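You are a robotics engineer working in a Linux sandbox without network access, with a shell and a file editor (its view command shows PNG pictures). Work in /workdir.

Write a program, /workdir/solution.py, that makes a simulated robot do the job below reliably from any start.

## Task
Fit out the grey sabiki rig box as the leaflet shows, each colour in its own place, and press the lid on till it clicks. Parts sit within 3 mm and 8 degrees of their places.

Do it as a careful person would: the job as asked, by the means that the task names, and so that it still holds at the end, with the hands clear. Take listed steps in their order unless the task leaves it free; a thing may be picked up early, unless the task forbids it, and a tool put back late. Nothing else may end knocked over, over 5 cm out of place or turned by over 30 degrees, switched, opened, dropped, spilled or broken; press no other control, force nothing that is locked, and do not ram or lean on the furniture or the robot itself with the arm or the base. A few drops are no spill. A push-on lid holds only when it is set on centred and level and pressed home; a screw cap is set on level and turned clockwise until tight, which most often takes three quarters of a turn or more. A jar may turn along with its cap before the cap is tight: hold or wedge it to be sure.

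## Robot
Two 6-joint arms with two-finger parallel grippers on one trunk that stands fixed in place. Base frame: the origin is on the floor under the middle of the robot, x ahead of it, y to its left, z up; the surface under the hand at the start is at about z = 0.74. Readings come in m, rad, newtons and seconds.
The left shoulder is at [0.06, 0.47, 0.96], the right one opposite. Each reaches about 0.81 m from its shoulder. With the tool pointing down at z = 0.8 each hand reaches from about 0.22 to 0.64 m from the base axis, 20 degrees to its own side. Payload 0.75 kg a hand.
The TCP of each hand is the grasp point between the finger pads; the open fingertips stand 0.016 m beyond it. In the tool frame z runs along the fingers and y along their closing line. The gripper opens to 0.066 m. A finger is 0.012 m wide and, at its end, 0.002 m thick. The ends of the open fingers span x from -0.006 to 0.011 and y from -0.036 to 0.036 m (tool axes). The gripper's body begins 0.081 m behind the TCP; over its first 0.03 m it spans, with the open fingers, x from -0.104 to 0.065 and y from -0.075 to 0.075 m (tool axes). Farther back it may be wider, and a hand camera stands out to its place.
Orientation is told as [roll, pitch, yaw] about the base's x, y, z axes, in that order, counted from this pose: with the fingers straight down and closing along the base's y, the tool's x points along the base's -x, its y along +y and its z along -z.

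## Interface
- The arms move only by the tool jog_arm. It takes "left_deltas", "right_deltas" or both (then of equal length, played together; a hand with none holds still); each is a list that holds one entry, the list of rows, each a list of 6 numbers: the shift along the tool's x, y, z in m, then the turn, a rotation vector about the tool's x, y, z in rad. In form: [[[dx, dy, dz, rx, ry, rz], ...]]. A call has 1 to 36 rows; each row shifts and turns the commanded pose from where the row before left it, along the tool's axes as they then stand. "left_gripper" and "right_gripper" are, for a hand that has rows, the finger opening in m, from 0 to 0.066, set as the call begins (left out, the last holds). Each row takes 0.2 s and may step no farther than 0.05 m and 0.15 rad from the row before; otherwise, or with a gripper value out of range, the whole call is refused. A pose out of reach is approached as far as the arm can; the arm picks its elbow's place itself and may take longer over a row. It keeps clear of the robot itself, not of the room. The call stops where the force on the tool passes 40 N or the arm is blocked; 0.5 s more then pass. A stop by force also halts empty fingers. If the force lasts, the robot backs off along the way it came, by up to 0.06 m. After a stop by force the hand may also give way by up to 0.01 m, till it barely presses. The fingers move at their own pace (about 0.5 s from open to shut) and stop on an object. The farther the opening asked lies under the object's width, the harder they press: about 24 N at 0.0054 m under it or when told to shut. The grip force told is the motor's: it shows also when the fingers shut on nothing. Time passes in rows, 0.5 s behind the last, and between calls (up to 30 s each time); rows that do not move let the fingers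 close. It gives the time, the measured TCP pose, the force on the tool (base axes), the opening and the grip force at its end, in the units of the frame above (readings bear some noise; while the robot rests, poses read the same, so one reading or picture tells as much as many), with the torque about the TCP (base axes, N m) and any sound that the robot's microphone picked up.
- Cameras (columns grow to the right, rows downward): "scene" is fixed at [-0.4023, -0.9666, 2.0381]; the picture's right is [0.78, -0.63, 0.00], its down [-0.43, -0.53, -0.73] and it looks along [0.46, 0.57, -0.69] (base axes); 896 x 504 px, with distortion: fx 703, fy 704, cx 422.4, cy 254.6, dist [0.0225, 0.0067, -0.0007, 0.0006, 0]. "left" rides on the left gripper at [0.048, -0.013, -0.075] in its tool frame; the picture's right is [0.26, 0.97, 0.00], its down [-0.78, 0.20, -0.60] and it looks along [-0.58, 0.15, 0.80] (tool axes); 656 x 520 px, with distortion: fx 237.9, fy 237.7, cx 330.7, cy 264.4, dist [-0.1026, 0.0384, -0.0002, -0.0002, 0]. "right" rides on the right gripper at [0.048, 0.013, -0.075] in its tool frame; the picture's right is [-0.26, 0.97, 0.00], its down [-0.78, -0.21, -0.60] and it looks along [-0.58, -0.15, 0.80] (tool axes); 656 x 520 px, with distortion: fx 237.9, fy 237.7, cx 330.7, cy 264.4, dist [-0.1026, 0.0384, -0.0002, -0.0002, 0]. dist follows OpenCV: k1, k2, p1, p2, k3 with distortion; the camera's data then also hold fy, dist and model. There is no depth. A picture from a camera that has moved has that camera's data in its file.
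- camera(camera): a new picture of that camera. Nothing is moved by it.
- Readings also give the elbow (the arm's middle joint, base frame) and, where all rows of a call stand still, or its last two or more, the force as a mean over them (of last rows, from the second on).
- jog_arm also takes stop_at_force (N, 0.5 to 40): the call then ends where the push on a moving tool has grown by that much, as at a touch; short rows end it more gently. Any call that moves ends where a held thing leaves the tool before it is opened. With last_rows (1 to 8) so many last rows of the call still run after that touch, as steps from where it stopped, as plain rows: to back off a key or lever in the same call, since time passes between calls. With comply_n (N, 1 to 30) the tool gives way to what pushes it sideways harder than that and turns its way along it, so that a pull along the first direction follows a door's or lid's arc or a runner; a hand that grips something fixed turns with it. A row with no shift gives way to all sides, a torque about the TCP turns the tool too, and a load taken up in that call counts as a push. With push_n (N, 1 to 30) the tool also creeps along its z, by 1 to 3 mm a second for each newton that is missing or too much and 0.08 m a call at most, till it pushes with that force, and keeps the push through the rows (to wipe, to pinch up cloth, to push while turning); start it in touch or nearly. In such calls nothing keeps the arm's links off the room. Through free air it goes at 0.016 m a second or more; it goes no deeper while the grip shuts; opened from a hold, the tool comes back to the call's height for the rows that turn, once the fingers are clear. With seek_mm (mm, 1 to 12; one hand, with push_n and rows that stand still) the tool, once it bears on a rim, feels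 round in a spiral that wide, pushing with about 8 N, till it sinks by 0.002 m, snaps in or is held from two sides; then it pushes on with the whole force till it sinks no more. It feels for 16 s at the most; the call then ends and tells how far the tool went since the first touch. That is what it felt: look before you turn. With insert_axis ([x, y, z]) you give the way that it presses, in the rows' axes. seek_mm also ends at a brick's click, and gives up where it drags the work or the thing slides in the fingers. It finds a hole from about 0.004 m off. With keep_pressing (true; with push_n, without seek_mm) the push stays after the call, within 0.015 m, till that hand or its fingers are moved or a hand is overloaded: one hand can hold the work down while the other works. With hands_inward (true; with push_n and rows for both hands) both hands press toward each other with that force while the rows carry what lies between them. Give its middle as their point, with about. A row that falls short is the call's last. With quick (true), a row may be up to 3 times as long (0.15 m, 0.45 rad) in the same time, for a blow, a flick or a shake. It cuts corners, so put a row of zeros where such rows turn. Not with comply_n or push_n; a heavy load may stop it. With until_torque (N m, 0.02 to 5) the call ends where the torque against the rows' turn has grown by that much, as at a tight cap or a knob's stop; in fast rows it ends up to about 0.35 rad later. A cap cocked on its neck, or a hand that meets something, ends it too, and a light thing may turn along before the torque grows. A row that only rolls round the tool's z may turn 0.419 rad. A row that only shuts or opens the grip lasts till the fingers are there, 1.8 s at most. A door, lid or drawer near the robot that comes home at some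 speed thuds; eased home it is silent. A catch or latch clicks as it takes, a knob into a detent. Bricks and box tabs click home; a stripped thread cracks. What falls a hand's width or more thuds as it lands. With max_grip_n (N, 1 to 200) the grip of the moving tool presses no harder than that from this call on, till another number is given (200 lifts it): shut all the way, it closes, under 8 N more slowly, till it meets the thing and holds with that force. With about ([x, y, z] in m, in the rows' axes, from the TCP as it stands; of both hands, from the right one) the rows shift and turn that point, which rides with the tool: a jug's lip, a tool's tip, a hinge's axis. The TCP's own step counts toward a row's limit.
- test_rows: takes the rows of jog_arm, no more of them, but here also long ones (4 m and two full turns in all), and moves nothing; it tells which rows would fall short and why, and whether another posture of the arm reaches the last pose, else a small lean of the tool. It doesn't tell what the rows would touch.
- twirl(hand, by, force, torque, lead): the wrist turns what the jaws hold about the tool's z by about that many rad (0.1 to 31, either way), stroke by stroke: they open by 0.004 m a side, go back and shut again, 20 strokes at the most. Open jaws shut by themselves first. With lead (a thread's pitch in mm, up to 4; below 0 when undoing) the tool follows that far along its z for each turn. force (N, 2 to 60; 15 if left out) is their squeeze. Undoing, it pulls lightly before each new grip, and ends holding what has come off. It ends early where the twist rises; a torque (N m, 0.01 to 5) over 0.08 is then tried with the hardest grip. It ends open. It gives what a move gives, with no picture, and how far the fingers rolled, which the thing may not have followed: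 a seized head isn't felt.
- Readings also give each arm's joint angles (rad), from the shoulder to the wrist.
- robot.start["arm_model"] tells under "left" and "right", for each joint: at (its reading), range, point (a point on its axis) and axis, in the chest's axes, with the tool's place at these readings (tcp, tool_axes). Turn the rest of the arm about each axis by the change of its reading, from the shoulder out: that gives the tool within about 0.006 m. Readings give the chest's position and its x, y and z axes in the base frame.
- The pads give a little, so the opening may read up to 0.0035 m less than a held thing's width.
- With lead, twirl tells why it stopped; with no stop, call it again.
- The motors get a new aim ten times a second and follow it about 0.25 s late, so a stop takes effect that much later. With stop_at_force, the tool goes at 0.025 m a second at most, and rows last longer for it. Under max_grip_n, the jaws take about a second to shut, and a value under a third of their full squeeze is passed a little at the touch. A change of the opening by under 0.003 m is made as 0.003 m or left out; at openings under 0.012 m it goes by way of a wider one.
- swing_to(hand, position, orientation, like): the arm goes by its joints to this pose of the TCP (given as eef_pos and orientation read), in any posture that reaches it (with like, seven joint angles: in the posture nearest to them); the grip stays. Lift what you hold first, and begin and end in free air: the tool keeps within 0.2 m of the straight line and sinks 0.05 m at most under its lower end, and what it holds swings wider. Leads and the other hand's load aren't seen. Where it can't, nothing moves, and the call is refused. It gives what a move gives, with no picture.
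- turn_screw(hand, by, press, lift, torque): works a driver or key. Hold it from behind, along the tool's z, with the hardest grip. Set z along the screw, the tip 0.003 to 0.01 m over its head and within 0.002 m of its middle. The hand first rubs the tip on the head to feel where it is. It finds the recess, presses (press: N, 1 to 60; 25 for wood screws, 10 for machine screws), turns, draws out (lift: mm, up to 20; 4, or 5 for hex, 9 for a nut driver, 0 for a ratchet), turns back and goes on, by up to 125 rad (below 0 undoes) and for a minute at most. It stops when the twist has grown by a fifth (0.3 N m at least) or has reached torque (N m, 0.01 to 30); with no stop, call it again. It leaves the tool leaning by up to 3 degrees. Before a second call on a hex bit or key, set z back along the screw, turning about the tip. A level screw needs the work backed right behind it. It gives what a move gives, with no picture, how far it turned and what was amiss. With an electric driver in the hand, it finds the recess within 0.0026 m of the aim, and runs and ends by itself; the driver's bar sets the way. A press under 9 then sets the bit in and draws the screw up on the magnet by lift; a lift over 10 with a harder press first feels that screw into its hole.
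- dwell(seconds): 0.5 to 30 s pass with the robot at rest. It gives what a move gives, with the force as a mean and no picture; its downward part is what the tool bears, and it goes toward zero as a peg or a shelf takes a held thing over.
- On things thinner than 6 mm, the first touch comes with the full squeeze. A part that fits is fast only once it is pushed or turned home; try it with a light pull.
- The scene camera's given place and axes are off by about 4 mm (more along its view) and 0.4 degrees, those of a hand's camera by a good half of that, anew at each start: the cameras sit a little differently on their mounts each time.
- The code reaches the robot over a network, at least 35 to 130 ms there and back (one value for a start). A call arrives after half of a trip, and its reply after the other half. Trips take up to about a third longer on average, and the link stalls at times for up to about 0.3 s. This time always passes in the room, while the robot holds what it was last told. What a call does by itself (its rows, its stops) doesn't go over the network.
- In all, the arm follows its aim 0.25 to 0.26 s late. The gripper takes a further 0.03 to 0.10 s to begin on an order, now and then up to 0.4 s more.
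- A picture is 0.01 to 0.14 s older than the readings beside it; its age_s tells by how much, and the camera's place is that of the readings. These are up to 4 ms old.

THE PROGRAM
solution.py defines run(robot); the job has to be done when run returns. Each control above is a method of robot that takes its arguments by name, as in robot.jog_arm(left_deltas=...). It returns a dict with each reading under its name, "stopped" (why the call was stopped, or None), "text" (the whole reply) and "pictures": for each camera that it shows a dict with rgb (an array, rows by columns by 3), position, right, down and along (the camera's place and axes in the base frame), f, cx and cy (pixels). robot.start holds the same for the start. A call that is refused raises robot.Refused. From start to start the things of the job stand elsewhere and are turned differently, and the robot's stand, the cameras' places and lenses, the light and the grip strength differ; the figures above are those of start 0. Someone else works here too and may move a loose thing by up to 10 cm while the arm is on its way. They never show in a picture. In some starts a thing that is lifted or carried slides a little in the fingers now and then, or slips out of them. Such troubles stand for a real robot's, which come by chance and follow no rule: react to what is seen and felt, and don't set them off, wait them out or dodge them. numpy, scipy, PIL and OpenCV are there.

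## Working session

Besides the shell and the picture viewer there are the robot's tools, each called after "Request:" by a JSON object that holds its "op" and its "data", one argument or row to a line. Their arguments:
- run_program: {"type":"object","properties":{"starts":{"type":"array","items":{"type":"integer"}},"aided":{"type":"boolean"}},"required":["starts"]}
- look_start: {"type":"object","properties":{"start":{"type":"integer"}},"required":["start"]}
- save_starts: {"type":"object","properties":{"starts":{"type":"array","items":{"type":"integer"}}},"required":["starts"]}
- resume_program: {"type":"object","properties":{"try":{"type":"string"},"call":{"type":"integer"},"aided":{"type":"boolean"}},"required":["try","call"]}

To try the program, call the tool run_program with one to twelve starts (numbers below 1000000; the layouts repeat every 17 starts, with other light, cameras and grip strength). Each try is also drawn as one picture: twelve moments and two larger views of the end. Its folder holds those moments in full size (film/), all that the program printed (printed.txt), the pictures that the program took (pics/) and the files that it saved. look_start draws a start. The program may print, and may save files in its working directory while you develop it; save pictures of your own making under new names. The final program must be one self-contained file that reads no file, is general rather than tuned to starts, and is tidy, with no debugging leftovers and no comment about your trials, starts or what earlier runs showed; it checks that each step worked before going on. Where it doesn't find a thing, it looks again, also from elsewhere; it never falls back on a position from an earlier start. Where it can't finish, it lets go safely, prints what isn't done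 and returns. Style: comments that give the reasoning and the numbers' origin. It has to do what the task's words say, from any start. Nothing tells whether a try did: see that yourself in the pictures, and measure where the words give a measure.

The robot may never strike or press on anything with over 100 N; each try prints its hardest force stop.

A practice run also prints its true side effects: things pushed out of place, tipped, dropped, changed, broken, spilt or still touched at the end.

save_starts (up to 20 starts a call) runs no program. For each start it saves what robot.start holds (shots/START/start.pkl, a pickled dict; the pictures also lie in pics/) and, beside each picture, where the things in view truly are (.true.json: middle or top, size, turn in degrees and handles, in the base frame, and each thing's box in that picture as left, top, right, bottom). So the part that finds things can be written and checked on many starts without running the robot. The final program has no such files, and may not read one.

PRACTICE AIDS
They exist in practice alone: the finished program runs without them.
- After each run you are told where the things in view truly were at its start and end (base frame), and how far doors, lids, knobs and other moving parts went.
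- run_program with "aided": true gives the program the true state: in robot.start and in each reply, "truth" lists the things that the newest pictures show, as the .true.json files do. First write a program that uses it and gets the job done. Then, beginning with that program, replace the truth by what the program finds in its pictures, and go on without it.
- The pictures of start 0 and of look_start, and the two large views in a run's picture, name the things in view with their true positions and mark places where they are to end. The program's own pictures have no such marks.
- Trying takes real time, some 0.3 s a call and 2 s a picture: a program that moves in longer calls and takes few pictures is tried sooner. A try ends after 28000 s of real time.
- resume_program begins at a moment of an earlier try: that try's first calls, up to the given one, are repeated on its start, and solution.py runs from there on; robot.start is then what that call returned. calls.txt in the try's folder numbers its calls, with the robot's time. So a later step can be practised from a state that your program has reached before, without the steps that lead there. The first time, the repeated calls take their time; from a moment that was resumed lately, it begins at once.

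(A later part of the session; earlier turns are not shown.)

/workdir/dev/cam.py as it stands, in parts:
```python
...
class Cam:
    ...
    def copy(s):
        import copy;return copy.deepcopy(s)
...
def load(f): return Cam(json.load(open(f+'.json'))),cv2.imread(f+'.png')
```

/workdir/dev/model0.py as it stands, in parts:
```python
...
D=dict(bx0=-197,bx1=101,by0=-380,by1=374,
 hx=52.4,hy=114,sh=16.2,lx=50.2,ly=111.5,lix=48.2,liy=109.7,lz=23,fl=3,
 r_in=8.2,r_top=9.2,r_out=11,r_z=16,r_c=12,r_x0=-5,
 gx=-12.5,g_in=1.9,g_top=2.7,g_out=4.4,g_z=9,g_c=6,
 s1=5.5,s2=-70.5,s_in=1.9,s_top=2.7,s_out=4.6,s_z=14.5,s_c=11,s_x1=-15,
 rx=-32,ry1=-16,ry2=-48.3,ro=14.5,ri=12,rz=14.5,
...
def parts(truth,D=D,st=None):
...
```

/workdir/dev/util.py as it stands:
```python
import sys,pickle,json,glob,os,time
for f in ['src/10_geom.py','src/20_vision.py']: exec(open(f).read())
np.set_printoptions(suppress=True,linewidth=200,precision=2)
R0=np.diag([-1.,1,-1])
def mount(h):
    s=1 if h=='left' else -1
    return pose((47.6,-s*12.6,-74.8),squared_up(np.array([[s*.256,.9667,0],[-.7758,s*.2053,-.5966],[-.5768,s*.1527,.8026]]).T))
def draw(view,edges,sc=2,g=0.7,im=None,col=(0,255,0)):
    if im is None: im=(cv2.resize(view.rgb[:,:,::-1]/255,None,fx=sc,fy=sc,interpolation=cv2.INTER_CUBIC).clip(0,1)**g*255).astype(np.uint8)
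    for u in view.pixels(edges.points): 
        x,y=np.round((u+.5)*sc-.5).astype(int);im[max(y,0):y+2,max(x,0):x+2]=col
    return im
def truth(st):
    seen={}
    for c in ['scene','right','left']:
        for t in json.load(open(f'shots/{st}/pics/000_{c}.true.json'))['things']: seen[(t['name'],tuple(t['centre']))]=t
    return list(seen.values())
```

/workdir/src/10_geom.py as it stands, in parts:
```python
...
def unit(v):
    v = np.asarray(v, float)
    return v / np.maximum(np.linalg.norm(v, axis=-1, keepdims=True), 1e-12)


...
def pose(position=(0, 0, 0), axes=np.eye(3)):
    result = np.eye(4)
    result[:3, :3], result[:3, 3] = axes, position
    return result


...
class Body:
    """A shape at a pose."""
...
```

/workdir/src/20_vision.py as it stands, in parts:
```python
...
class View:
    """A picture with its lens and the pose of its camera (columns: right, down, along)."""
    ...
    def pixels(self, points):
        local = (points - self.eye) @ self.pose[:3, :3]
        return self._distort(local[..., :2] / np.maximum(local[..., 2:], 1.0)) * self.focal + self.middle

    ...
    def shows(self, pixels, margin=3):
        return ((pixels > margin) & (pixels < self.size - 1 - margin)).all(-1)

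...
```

View /workdir/start0/pics/000_scene.png

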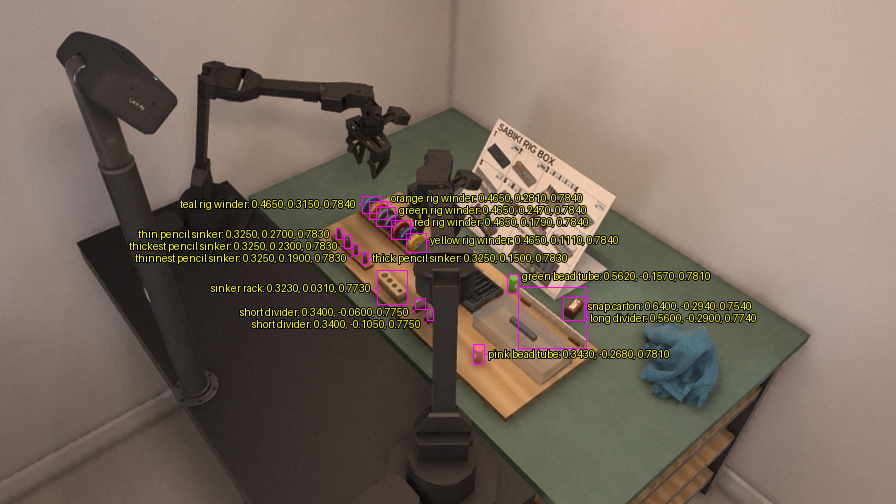

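```bash
cd /workdir; cat tmp/explib.py; cat tmp/v.py tmp/z.py; cat dev/reg.py; cat tmp/ba.py; ls tmp/s13 | tr '\n' ' '; python3 -c "
import pickle,json
S=pickle.load(open('shots/0/start.pkl','rb'))
print(S['arm_model']['left']);print(S['arm_model']['right']);print(S.keys());print(S['text'][:1500])
"; cat shots/0/pics/000_scene.true.json | head -c 1500
```

```text
import numpy as np
from scipy.spatial.transform import Rotation as Rot
R0=np.diag([-1.,1,-1])
def rpy(o): return Rot.from_euler('xyz',o).as_matrix()@R0
def rot(v):
    v=np.asarray(v,float);a=np.linalg.norm(v)
    if a<1e-12: return np.eye(3)
    x,y,z=v/a;K=np.array([[0,-z,y],[z,0,-x],[-y,x,0]])
    return np.eye(3)+np.sin(a)*K+(1-np.cos(a))*K@K
def logr(R): return Rot.from_matrix(R).as_rotvec()
IDX=[0,1,3,4,5,6]
class Kin:
    def __init__(s,start,h):
        m=start['arm_model'][h];C=np.array(start['chest axes']).T;c=np.array(start['chest position'])
        s.q0=np.array(m['at'])[IDX];s.pt=np.array(m['point'])[IDX]@C.T+c;ax=np.array(m['axis'])[IDX]@C.T;s.ax=ax/np.linalg.norm(ax,axis=1)[:,None]
        s.tcp=C@m['tcp']+c;u,_,vt=np.linalg.svd(C@np.array(m['tool_axes']).T);s.R=u@vt;s.rng=np.array(m['range'])[IDX]
    def fk(s,q,jac=False):
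        R=np.eye(3);t=np.zeros(3);A=[];P=[]
        for i in range(6):
            A.append(R@s.ax[i]);P.append(R@s.pt[i]+t)
            Q=rot(s.ax[i]*(q[i]-s.q0[i]));t=t+R@(s.pt[i]-Q@s.pt[i]);R=R@Q
        p=R@s.tcp+t
        if not jac: return p,R@s.R
        A=np.array(A);P=np.array(P)
        return p,R@s.R,np.vstack([np.cross(A,p-P).T,A.T]),A,P
    def ik(s,p,R,q):
        q=np.array(q,float)
        for _ in range(100):
            a,B,J,_,_=s.fk(q,True);e=np.r_[p-a,logr(R@B.T)]
            if np.abs(e).max()<1e-6: break
            d=np.linalg.solve(J.T@J+1e-6*np.eye(6),J.T@e);q+=d*min(1,0.2/np.abs(d).max());q[2]=max(q[2],0.2)
        return q
import pickle,time
LOG=[]
class Arm:
    def __init__(s,robot,h):
        s.r=robot;s.h=h;s.p=np.array(robot.start[h+'_eef_pos']);s.R=rpy(robot.start[h+'_orientation'])
        s.sh=np.array([0.06,0.47 if h=='left' else -0.47,0.96]);s.k=Kin(robot.start,h);s.yaw=0
    def pose(s,p,yaw,tilt=0):
        p=np.array(p,float);u=p-s.sh;u[2]=0;u/=np.linalg.norm(u)
        while True:
            R=rot(np.cross(u,[0,0,1])*tilt)@rot([0,0,yaw])@R0
            if np.linalg.norm(p-0.2*R[:,2]-s.sh)<0.592: return R
            tilt+=0.02
    def at(s,p,yaw=0,tilt=0,**kw):
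        if abs(yaw-s.yaw)>2.5: s.at((s.p+p)/2+[0,0,0.02],(yaw+s.yaw)/2,tilt,pic=False)
        s.yaw=yaw
        return s.go(p,s.pose(p,yaw,tilt),**kw)
    def go(s,p,R,step=0.04,pic=True,hold=0,grip=None,tag='',**kw):
        p=np.array(p,float)
        rv=logr(s.R.T@R)
        n=int(max(1,np.ceil(np.linalg.norm(p-s.p)/step),np.ceil(np.linalg.norm(rv)/0.14)))
        rows=[];Rc=s.R
        for i in range(n):
            rows.append(list(Rc.T@(p-s.p)/n)+list(rv/n));Rc=Rc@rot(rv/n)
        rows+=[[0]*6]*hold
        if grip is not None: kw[s.h+'_gripper']=grip
        r=s.r.jog_arm(**{s.h+'_deltas':[rows]},**kw)
        s.p,s.R=p,R
        if pic: r['pictures']=s.r.camera(camera=s.h)['pictures']
        r['cmd']=(s.h,p,R);r['tag']=tag
        if r['stopped']: print(p,r['stopped'])
        LOG.append(r)
        return r
import sys,cv2,numpy as np
# usage: v.py out scale cols files...
out,sc,cols=sys.argv[1],float(sys.argv[2]),int(sys.argv[3])
ims=[]
for f in sys.argv[4:]:
    crop=None
    if '@' in f: f,c=f.split('@');crop=list(map(int,c.split(',')))
    im=cv2.imread(f)
    if crop: im=im[crop[1]:crop[3],crop[0]:crop[2]]
    im=cv2.resize(im,None,fx=sc,fy=sc,interpolation=cv2.INTER_CUBIC if sc>1 else cv2.INTER_AREA)
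    cv2.putText(im,f.split('/')[-1][:-4],(5,18),0,0.55,(0,255,255),1,cv2.LINE_AA)
    ims.append(im)
h=max(i.shape[0] for i in ims);w=max(i.shape[1] for i in ims)
ims=[cv2.copyMakeBorder(i,0,h-i.shape[0],0,w-i.shape[1],0) for i in ims]
while len(ims)%cols: ims.append(np.zeros_like(ims[0]))
cv2.imwrite(out,np.vstack([np.hstack(ims[i:i+cols]) for i in range(0,len(ims),cols)]))
import sys,cv2,numpy as np
# zoom with grid: z.py file x0 y0 x1 y1 scale gamma
f=sys.argv[1];x0,y0,x1,y1=map(int,sys.argv[2:6]);sc=int(sys.argv[6]);g=float(sys.argv[7]) if len(sys.argv)>7 else 1
im=cv2.imread(f)[y0:y1,x0:x1].astype(np.float32)/255
im=cv2.resize(im,None,fx=sc,fy=sc,interpolation=cv2.INTER_CUBIC).clip(0,1)
im=(im**g*255).astype(np.uint8)
st=20 if sc<6 else 10
for x in range((x0+st-1)//st*st,x1,st):
    X=int((x-x0+.5)*sc);cv2.line(im,(X,0),(X,8),(0,255,255));cv2.putText(im,str(x),(X-12,20),0,0.4,(0,255,255),1)
    for y in range((y0+st-1)//st*st,y1,st): cv2.circle(im,(X,int((y-y0+.5)*sc)),1,(0,255,255),-1)
for y in range((y0+st-1)//st*st,y1,st):
    Y=int((y-y0+.5)*sc);cv2.putText(im,str(y),(0,Y+4),0,0.4,(0,255,255),1)
cv2.imwrite(sys.argv[8] if len(sys.argv)>8 else 'tmp/a.png',im)
exec(open('dev/util.py').read());exec(open('dev/model0.py').read())
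if os.path.exists('dev/D.json'): D.update(json.load(open('dev/D.json')))
K=Body(kit(D));print(len(K.shape.points))
run=sys.argv[1];st=int(run.split('start')[1]);B=parts(truth(st))
L=pickle.load(open(f'runs/{run}/log.pkl','rb'));out=[]
W=pose((-480,-10,-758));last={}
for i,r in enumerate(L):
    if not r['pictures']: continue
    h=r['cmd'][0];v=View(r['pictures'][h]);t=time.time()
    told=W@v.told@inverse(mount(h));best=None
    for pri in [np.zeros(6)]+([last[h]] if h in last else []):
        tool=nudged(told,pri);v.pose=tool@mount(h);F=fingers(tool,r[h+'_finger_gap']*1000)
        m=fit_camera(v,[K]+list(B.values()),[],tool,spread(5,2.5),F)
        if best is None or m.score>best.score: best=m
    m=best;e=difference(m.pose,told)
    if m.score>0.3: last[h]=e
    print(i,h[0],'%.2f'%m.score,m.count,e[:3].round(1),(e[3:]/DEG).round(1),'%.1fs'%(time.time()-t))
    out.append(dict(i=i,h=h,tool=m.pose,told=told,score=m.score,r=r,st=st))
pickle.dump(out,open(f'tmp/reg_{run}.pkl','wb'))
import sys;sys.path.insert(0,'dev')
from cam import *
from scipy.optimize import least_squares
P='runs/004_start13/pics/'
obs={'010_right':dict(shNR=(91,211),shNL=(469.5,48.5),lipNR=(105,222.5),lipNL=(473.5,57.5),s1=(263,115),s2=(316,93),r1=(233,190.5),r2=(285.5,165.5),sR1=(141.5,263.5)),
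'040_left':dict(shNL=(435.5,113.5),FL=(369.5,273),s1=(186.5,21),s2=(253,42.5),sL1=(415,182),sL2=(395,227),r1=(115.5,68),r2=(186.5,89.5)),
'003_right':dict(shNR=(336,186),shNL=(595.5,106.5),botNL=(576,107),FR=(364.5,274.5),s1=(436.5,148.5),s2=(470.5,137.5),r2=(440.5,179.5),sR1=(340,223),sR2=(347.5,247.5),d2=(376,84.5),d2n=(367,28.5),d1=(440,61),rackFR=(485.5,40),pink=(561,74),green=(242.5,150.5)),
'044_left':dict(botNL=(357.5,283),FL=(321.5,377.5),shNL=(359.5,296),sL2=(342.5,346),d1=(139.5,149),d1n=(124.5,68),k1=(252.5,106),k2=(442,163.5),k3=(417,217),k4=(246,171.5),pink=(277.5,254.5)),
'012_right':dict(shNR=(206,124.5),botNR=(212,117),FR=(277,237.5),FL=(519,164),s1=(343.5,53),s2=(394.5,33),r1=(308.5,120.5),r2=(354.5,103.5),sR1=(230,171.5),sR2=(249.5,203.5)),
}
known=dict(d2=(.355,-.055,.792),d2n=(.325,-.055,.792),d1=(.355,-.01,.792),d1n=(.325,-.01,.792),k1=(.325,.039,.788),k2=(.325,.131,.788),k3=(.355,.131,.788),k4=(.355,.039,.788),rackFR=(.355,.039,.758),pink=(.388,.063,.805),green=(.364,-.159,.805))
cams={k:load(P+k)[0] for k in obs}
names=sorted({n for o in obs.values() for n in o if n not in known})
X0=[next(cams[k].onz(o[n],0.77) for k,o in obs.items() if n in o) for n in names]
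def res(x):
    r=[];X=dict(zip(names,x[6*len(obs):].reshape(-1,3)));X.update(known)
    for i,(k,o) in enumerate(obs.items()):
        c=cams[k].moved(x[6*i:6*i+6])
        for n,uv in o.items(): r+=list(c.proj(X[n])-uv)
        r+=list(x[6*i:6*i+3]/0.01)+list(x[6*i+3:6*i+6]/0.08)
    for n in ('botNL','botNR'): r.append((X[n][2]-0.758)/0.0003)
    for a,b,ax in [('shNL','shNR',0),('shNL','shNR',2),('FL','FR',0),('FL','FR',2),('shNL','botNL',0),('shNL','botNL',1),('shNR','botNR',0),('shNR','botNR',1),('s1','sR1',2),('s2','sL1',2),('s1','s2',2),('sR1','sR2',2),('sL1','sL2',2),('r1','r2',2)]: r.append((X[a][ax]-X[b][ax])/0.0003)
    return np.array(r)
s=least_squares(res,np.r_[np.zeros(6*len(obs)),np.ravel(X0)],loss='soft_l1',x_scale=0.01)
print(np.std(s.fun))
for i,k in enumerate(obs): print(k,np.round(s.x[6*i:6*i+3]*1000,1),np.round(np.degrees(s.x[6*i+3:6*i+6]),2))
for n,x in zip(names,s.x[6*len(obs):].reshape(-1,3)): print(n,np.round(x*1000,1))
import pickle;pickle.dump({k:s.x[6*i:6*i+6] for i,k in enumerate(obs)},open('tmp/ba.pkl','wb'))
0.png 1.png 10.png 12.png 13.png 14.png 15.png 16.png 17.png 18.png 19.png 2.png 20.png 21.png 22.png 23.png 24.png 26.png 27.png 28.png 29.png 3.png 30.png 31.png 33.png 34.png 35.png 36.png 38.png 39.png 4.png 40.png 41.png 42.png 43.png 44.png 45.png 46.png 47.png 48.png 49.png 5.png 50.png 52.png 53.png 54.png 57.png 58.png 59.png 6.png 60.png 61.png 62.png 7.png 8.png 9.png {'at': [0.65799, 0.22288, 0.00017, 1.45491, -0.00052, 1.48091, 0.6545], 'range': [[-3.05433, 3.05433], [-1.81514, 1.22173], [0.0, 0.0], [0.03491, 3.10669], [-3.05433, 3.05433], [-1.8326, 2.19911], [-3.05433, 3.05433]], 'point': [[0.06, 0.47, -0.0481], [0.06, 0.47, 0.0], [0.06, 0.47, 0.0], [0.1584, 0.3939, 0.2794], [0.3158, 0.2724, 0.2581], [0.3944, 0.2116, 0.2474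], [0.3931, 0.2127, 0.1427]], 'axis': [[0.0, 0.0, -1.0], [0.6115, 0.7913, 0.0], [0.0, 0.0, 0.0], [0.6115, 0.7913, 0.0], [-0.7868, 0.608, 0.1067], [0.6115, 0.7912, 0.0005], [0.0131, -0.0108, 0.9999]], 'slides': [False, False, False, False, False, False, False], 'tcp': [0.3919, 0.2137, 0.0477], 'tool_axes': [[-0.9999, 0.0025, 0.0124], [0.0027, 0.9999, 0.0107], [-0.0123, 0.0108, -0.9999]]}
{'at': [0.92625, 0.37001, 0.00017, 1.17618, -0.0007, 1.61094, 0.92136], 'range': [[-3.05433, 3.05433], [-1.81514, 1.22173], [0.0, 0.0], [0.03491, 3.10669], [-3.05433, 3.05433], [-1.8326, 2.19911], [-3.05433, 3.05433]], 'point': [[0.06, -0.47, -0.048], [0.06, -0.47, 0.0], [0.06, -0.47, 0.0], [0.1586, -0.3389, 0.2581], [0.2787, -0.179, 0.2631], [0.3387, -0.0991, 0.2655], [0.3378, -0.1005, 0.1608]], 'axis': [[0.0, 0.0, 1.0], [-0.7994, 0.6008, 0.0], [0.0, 0.0, 0.0], [-0.7994, 0.6008, 0.0], [0.6006, 0.7991, 0.0246], [-0.7994, 0.6008, -0.0007], [-0.0088, -0.0128, -0.9999]], 'slides': [False, False, False, False, False, False, False], 'tcp': [0.3371, -0.1017, 0.0658], 'tool_axes': [[-1.0, -0.0041, 0.008], [-0.0042, 0.9999, -0.0128], [-0.008, -0.0128, -0.9999]]}
dict_keys(['stopped', 'text', 't', 'left_eef_pos', 'left_orientation', 'left_force', 'left_moment', 'left_finger_gap', 'left_finger_force', 'left_joint angles', 'left_elbow', 'right_eef_pos', 'right_orientation', 'right_force', 'right_moment', 'right_finger_gap', 'right_finger_force', 'right_joint angles', 'right_elbow', 'chest position', 'chest axes', 'pictures', 'arm_model'])
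t: 0.0
left_eef_pos: [0.3917, 0.214, 1.0076]
left_orientation: [0.01, 0.012, -0.002]
left_force: [0.5, 0.1, 1.0]
left_moment: [0.01, 0.03, 0.01]
left_finger_gap: 0.0661
left_finger_force: 0.0
left_joint angles: [0.658, 0.223, 0.0, 1.456, 0.0, 1.48, 0.654]
left_elbow: [0.1579, 0.3938, 1.2391]
right_eef_pos: [0.337, -0.1017, 1.0258]
right_orientation: [-0.012, 0.009, 0.005]
right_force: [-0.1, 0.1, -0.4]
right_moment: [0.0, -0.04, 0.01]
right_finger_gap: 0.0661
right_finger_force: 0.0
right_joint angles: [0.927, 0.37, 0.0, 1.176, 0.0, 1.611, 0.922]
right_elbow: [0.1591, -0.339, 1.2181]
chest position: [0.0, 0.0003, 0.9599]
chest axes: [[1.0, 0.0004, 0.0], [-0.0004, 1.0, 0.0], [0.0, 0.0, 1.0]]
{"time_s": 0.0, "things": [{"name": "sinker rack", "centre": [0.323, 0.031, 0.773], "size": [0.092, 0.03, 0.03], "yaw": 87.0, "tilt": 0, "foot_top_z": [0.758, 0.788], "box": [377, 270, 407, 304]}, {"name": "thinnest pencil sinker", "centre": [0.325, 0.19, 0.783], "size": [0.01, 0.01, 0.043], "yaw": -90.0, "tilt": 0, "foot_top_z": [0.761, 0.804], "box": [353, 244, 358, 255]}, {"name": "thin pencil sinker", "centre": [0.325, 0.27, 0.783], "size": [0.012, 0.012, 0.043], "yaw": -90.0, "tilt": 0, "foot_top_z": [0.761, 0.804], "box": [336, 228, 342, 239]}, {"name": "thick pencil sinker", "centre": [0.325, 0.15, 0.783], "size": [0.014, 0.014, 0.043], "yaw": -90.0, "tilt": 0, "foot_top_z": [0.761, 0.804], "box": [362, 252, 368, 264]}, {"name": "thickest pencil sinker", "centre": [0.325, 0.23, 0.783], "size": [0.016, 0.016, 0.043], "yaw": -90.0, "tilt": 0, "foot_top_z": [0.761, 0.804], "box": [344, 235, 351, 248]}, {"name": "long divider", "centre": [0.56, -0.29, 0.774], "size": [0.215, 0.003, 0.032], "yaw": -90.0, "tilt": 0, "foot_top_z": [0.758, 0.79], "box": [518, 287, 586, 348]}, {"name":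 "short divider", "centre": [0.34, -0.06, 0.775], "size": [0.003, 0.03, 0.034], "yaw": -90.0, "tilt": 0, "foot_top_z": [0.758, 0.792], "box": [415, 298, 425, 309]}, {"name": "short divider", "centre": [0.34, -0.105, 0.775], "size": [0.003, 0.03, 0.034], "yaw": -90.0, "tilt": 0, "foot_top_z": [0.758, 0.792], "box": [427, 309, 433, 320]}, {"name": "green bead tube", "centre": [0.562, -0.157, 0.781],
```

```bash
cd /workdir; python3 tmp/v.py tmp/a.png 0.5 6 $(for i in 0 1 2 3 4 5 6 7 8 9 10 12 13 14 15 16 17 18 19 20 21 22 23 24; do echo tmp/s13/$i.png; done); python3 tmp/v.py tmp/b.png 0.45 4 $(for i in $(seq 0 16); do echo shots/$i/pics/000_scene.png; done)
```

```text
(no output)
```

View /workdir/tmp/a.png

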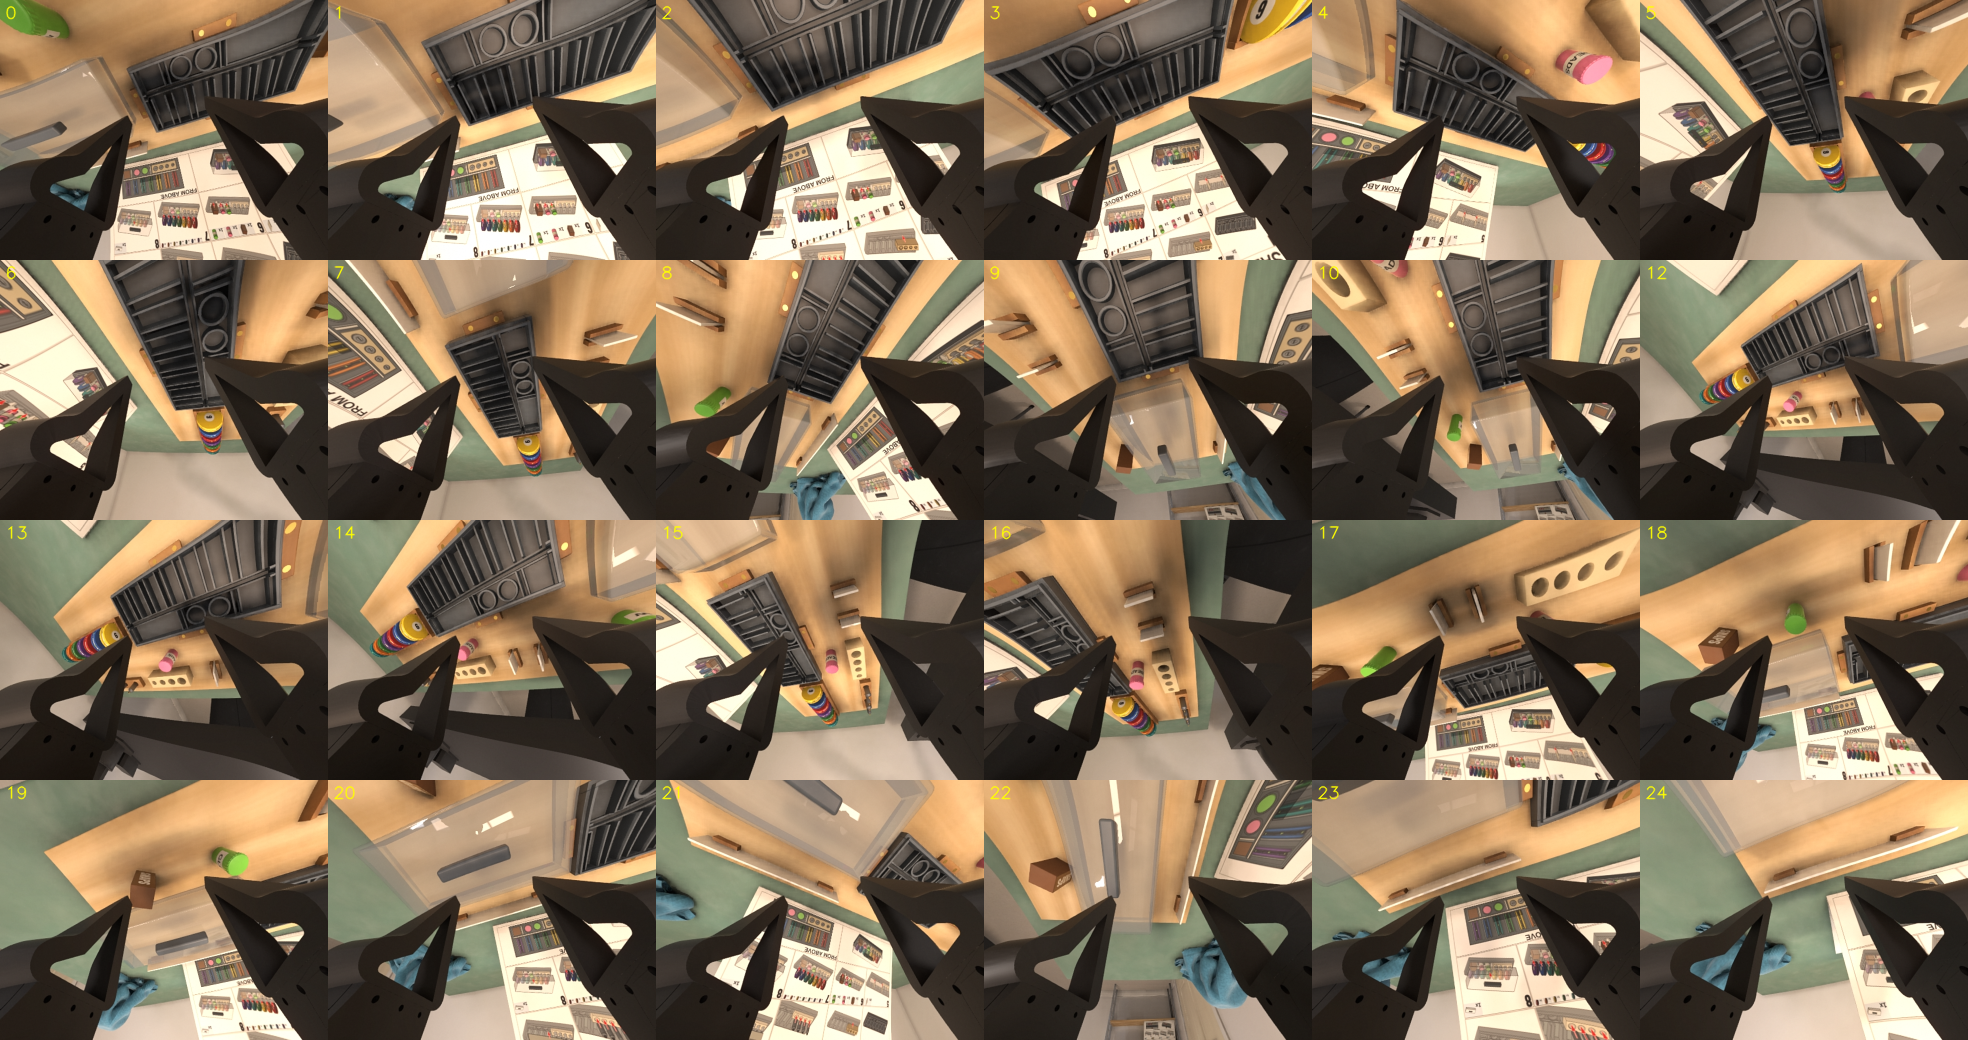

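View /workdir/tmp/b.png

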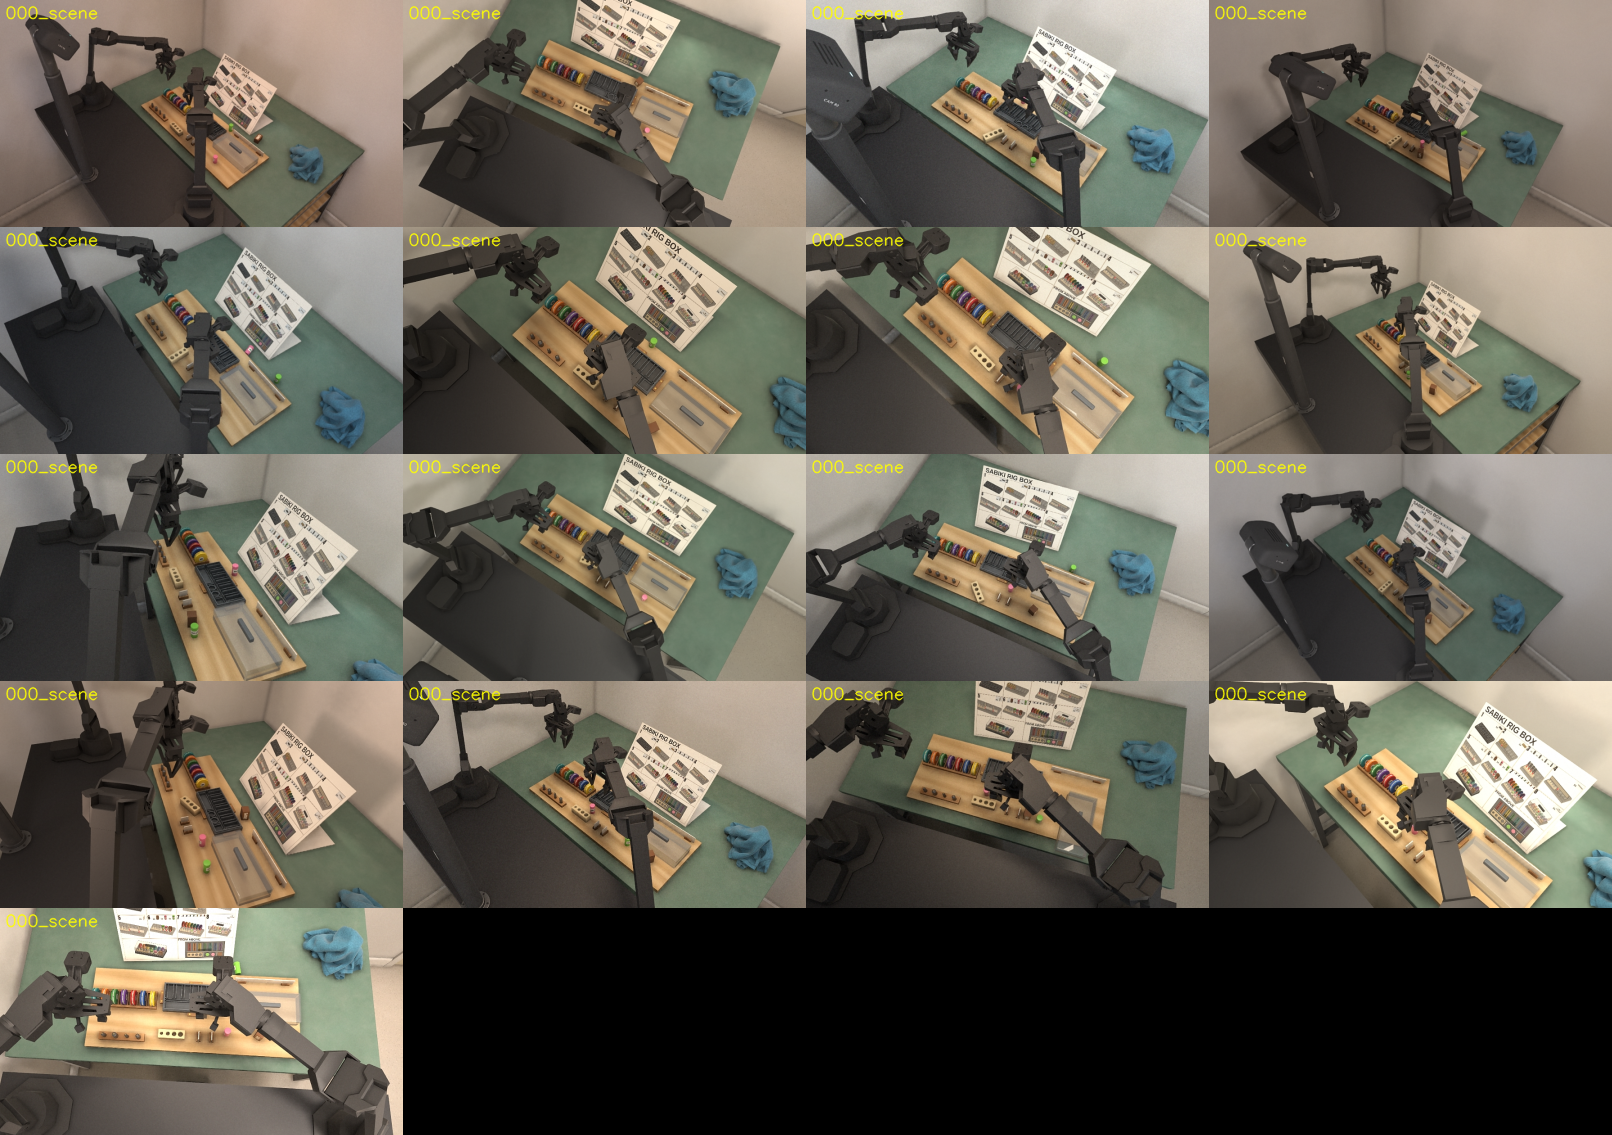

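```bash
cd /workdir; python3 tmp/v.py tmp/a.png 4 2 shots/15/pics/000_scene.png@590,30,880,330 shots/14/pics/000_scene.png@370,0,640,170; ls runs/004_start2/pics | head -60 | tr '\n' ' '; cat tmp/s13/../../dev/cam.py; cat dev/ortho.py
```

```text
000_left.json 000_left.png 000_right.json 000_right.png 000_scene.json 000_scene.png 003_right.json 003_right.png 005_right.json 005_right.png 007_right.json 007_right.png 010_right.json 010_right.png 012_right.json 012_right.png 014_right.json 014_right.png 017_right.json 017_right.png 019_right.json 019_right.png 021_right.json 021_right.png 024_right.json 024_right.png 026_right.json 026_right.png 030_left.json 030_left.png 032_left.json 032_left.png 035_left.json 035_left.png 037_left.json 037_left.png 040_left.json 040_left.png 042_left.json 042_left.png 044_left.json 044_left.png 047_left.json 047_left.png import numpy as np, json, cv2
from scipy.spatial.transform import Rotation as Rot
class Cam:
    def __init__(s,d):
        s.p=np.array(d['position'],float)
        M=np.array([d['right'],d['down'],d['along']],float).T
        u,_,vt=np.linalg.svd(M); s.R=u@vt
        s.f=np.array([d['f'],d['fy']]);s.c=np.array([d['cx'],d['cy']]);s.k=np.array(d['dist'],float)
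    def copy(s):
        import copy;return copy.deepcopy(s)
    def moved(s,x):
        c=s.copy();c.p=s.p+x[:3];c.R=Rot.from_rotvec(x[3:]).as_matrix()@s.R;return c
    def dis(s,n):
        k1,k2,p1,p2,_=s.k;x,y=n[...,0],n[...,1];r=x*x+y*y;g=1+k1*r+k2*r*r
        return np.stack([x*g+2*p1*x*y+p2*(r+2*x*x),y*g+p1*(r+2*y*y)+2*p2*x*y],-1)
    def proj(s,P):
        q=(np.asarray(P)-s.p)@s.R
        return s.dis(q[...,:2]/q[...,2:])*s.f+s.c
    def ray(s,uv):
        d=(np.asarray(uv,float)-s.c)/s.f;n=d.copy()
        for _ in range(30): n=n+0.7*(d-s.dis(n))
        return np.concatenate([n,np.ones_like(n[...,:1])],-1)@s.R.T
    def onz(s,uv,z):
        r=s.ray(uv);return s.p+r*((z-s.p[2])/r[...,2:])
def load(f): return Cam(json.load(open(f+'.json'))),cv2.imread(f+'.png')
from cam import *
def ortho(c,im,o,u,v,ur,vr,sc=8,g=0.55,step=10):
    """plane through o spanned by u (right), v (down); ranges in mm"""
    U,V=np.meshgrid(np.arange(ur[0],ur[1],np.sign(ur[1]-ur[0])/sc),np.arange(vr[0],vr[1],np.sign(vr[1]-vr[0])/sc))
    P=np.array(o)+(U[...,None]*np.array(u)+V[...,None]*np.array(v))/1000
    uv=c.proj(P).astype(np.float32)
    r=cv2.remap(im.astype(np.float32)/255,uv[...,0],uv[...,1],cv2.INTER_CUBIC).clip(0,1)
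    r=(r**g*255).astype(np.uint8)
    for a in range(-1000,1000,step):
        X=int(round((a-ur[0])*sc*np.sign(ur[1]-ur[0])))
        if 0<=X<r.shape[1]:
            cv2.putText(r,str(a),(X-10,12),0,0.4,(0,255,255),1)
            for b in range(-1000,1000,step):
                Y=int(round((b-vr[0])*sc*np.sign(vr[1]-vr[0])))
                if 0<=Y<r.shape[0]: cv2.circle(r,(X,Y),1,(0,255,255),-1)
        Y=int(round((a-vr[0])*sc*np.sign(vr[1]-vr[0])))
        if 0<=Y<r.shape[0]: cv2.putText(r,str(a),(0,Y+4),0,0.4,(0,255,255),1)
    return r
```

View /workdir/tmp/a.png

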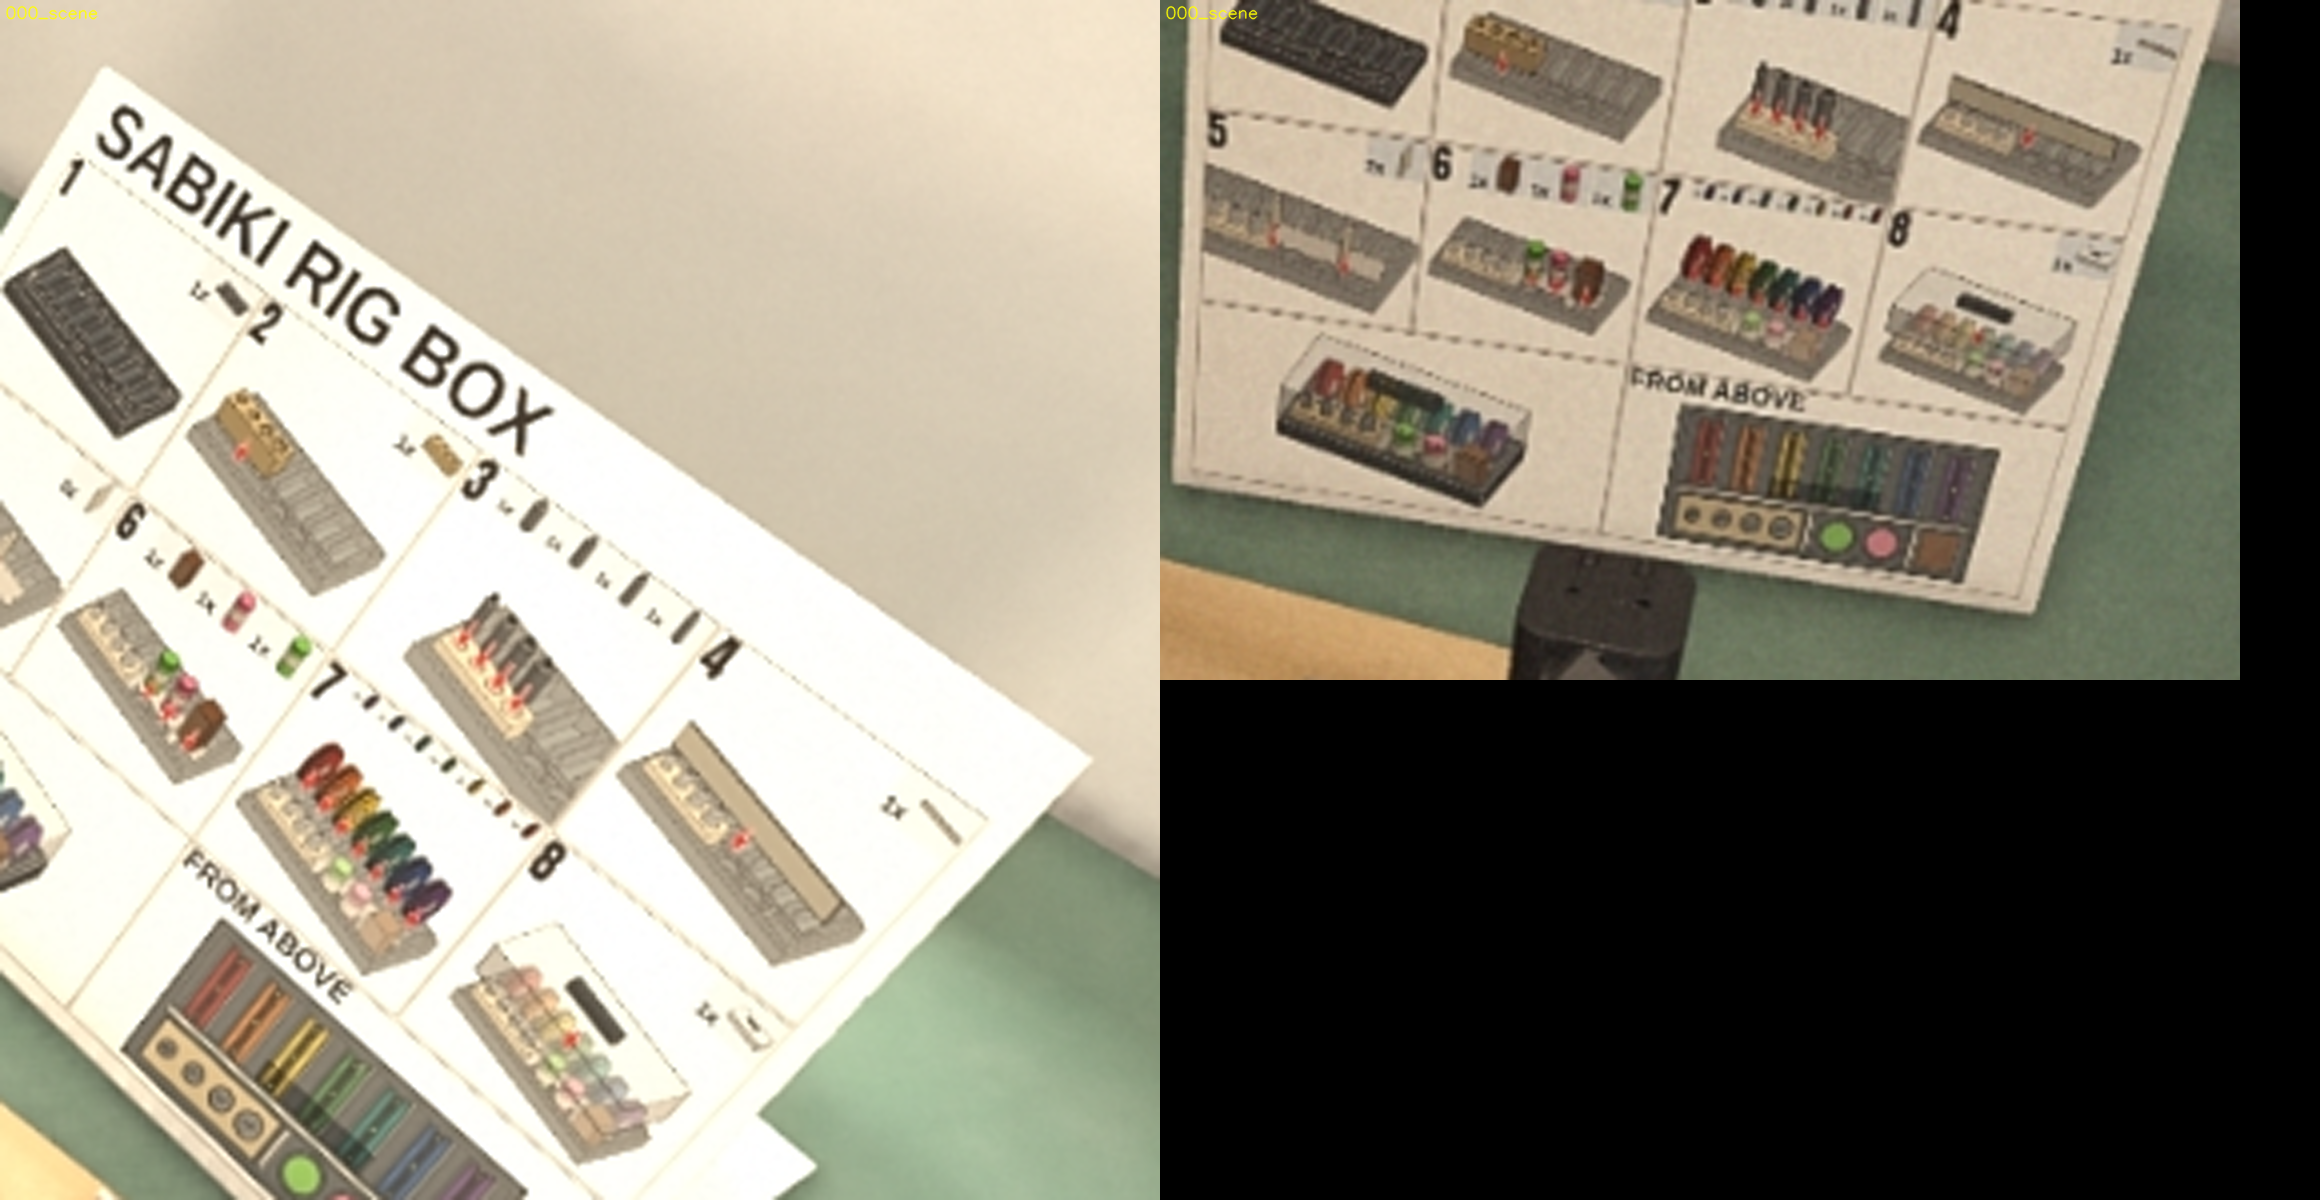

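```bash
cd /workdir; cat > tmp/crops.py <<'E'
exec(open('dev/util.py').read());exec(open('dev/model0.py').read());D.update(json.load(open('dev/D.json')))
name=sys.argv[1];rad=float(sys.argv[2]);n=int(sys.argv[3]);out=[]
for st in(13,16):
    B=parts(truth(st),D,st)
    for t in truth(st):
        if t['name'] not in B: B[t['name']]=Body(None,pose(np.array(t['centre'])*1000-(480,10,758+20)))
    for r in pickle.load(open(f'tmp/reg_005_start{st}.pkl','rb')):
        v=View(r['r']['pictures'][r['h']]);v.pose=r['tool']@mount(r['h'])
        for k in B:
          if name in k:
            c=B[k].pose[:3,3]+(0,0,20);d=np.linalg.norm(c-v.eye);u=v.pixels(c)
            if r['score']>.3 and v.shows(u,25) and u[1]<330 and (c-v.eye)@v.pose[:3,2]>20:
                w=unit(c-v.eye);x=unit(np.cross(w,Z));y=np.cross(w,x);g=np.linspace(-rad,rad,300)
                P=c+g[None,:,None]*x+g[:,None,None]*y;p=v.pixels(P).astype(np.float32)
                im=cv2.remap(v.rgb,p[...,0],p[...,1],cv2.INTER_CUBIC).clip(0,255).astype(np.uint8)[:,:,::-1].copy()
                cv2.putText(im,f"{st}/{r['i']} az{np.degrees(np.arctan2(-w[1],-w[0])):.0f}",(3,15),0,.5,(0,255,255),1);out.append((d,im))
out=[o[1] for o in sorted(out,key=lambda o:o[0])[:n]]
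while len(out)%6: out.append(out[0]*0)
cv2.imwrite(sys.argv[4],np.vstack([np.hstack(out[i:i+6]) for i in range(0,len(out),6)]))
E
export OMP_NUM_THREADS=1; python3 tmp/crops.py carton 38 12 tmp/c1.png; python3 tmp/crops.py tube 36 12 tmp/c2.png; python3 -c "
import cv2,numpy as np
cv2.imwrite('tmp/a.png',np.vstack([cv2.imread('tmp/c1.png'),cv2.imread('tmp/c2.png')]))"
```

```text
(no output)
```

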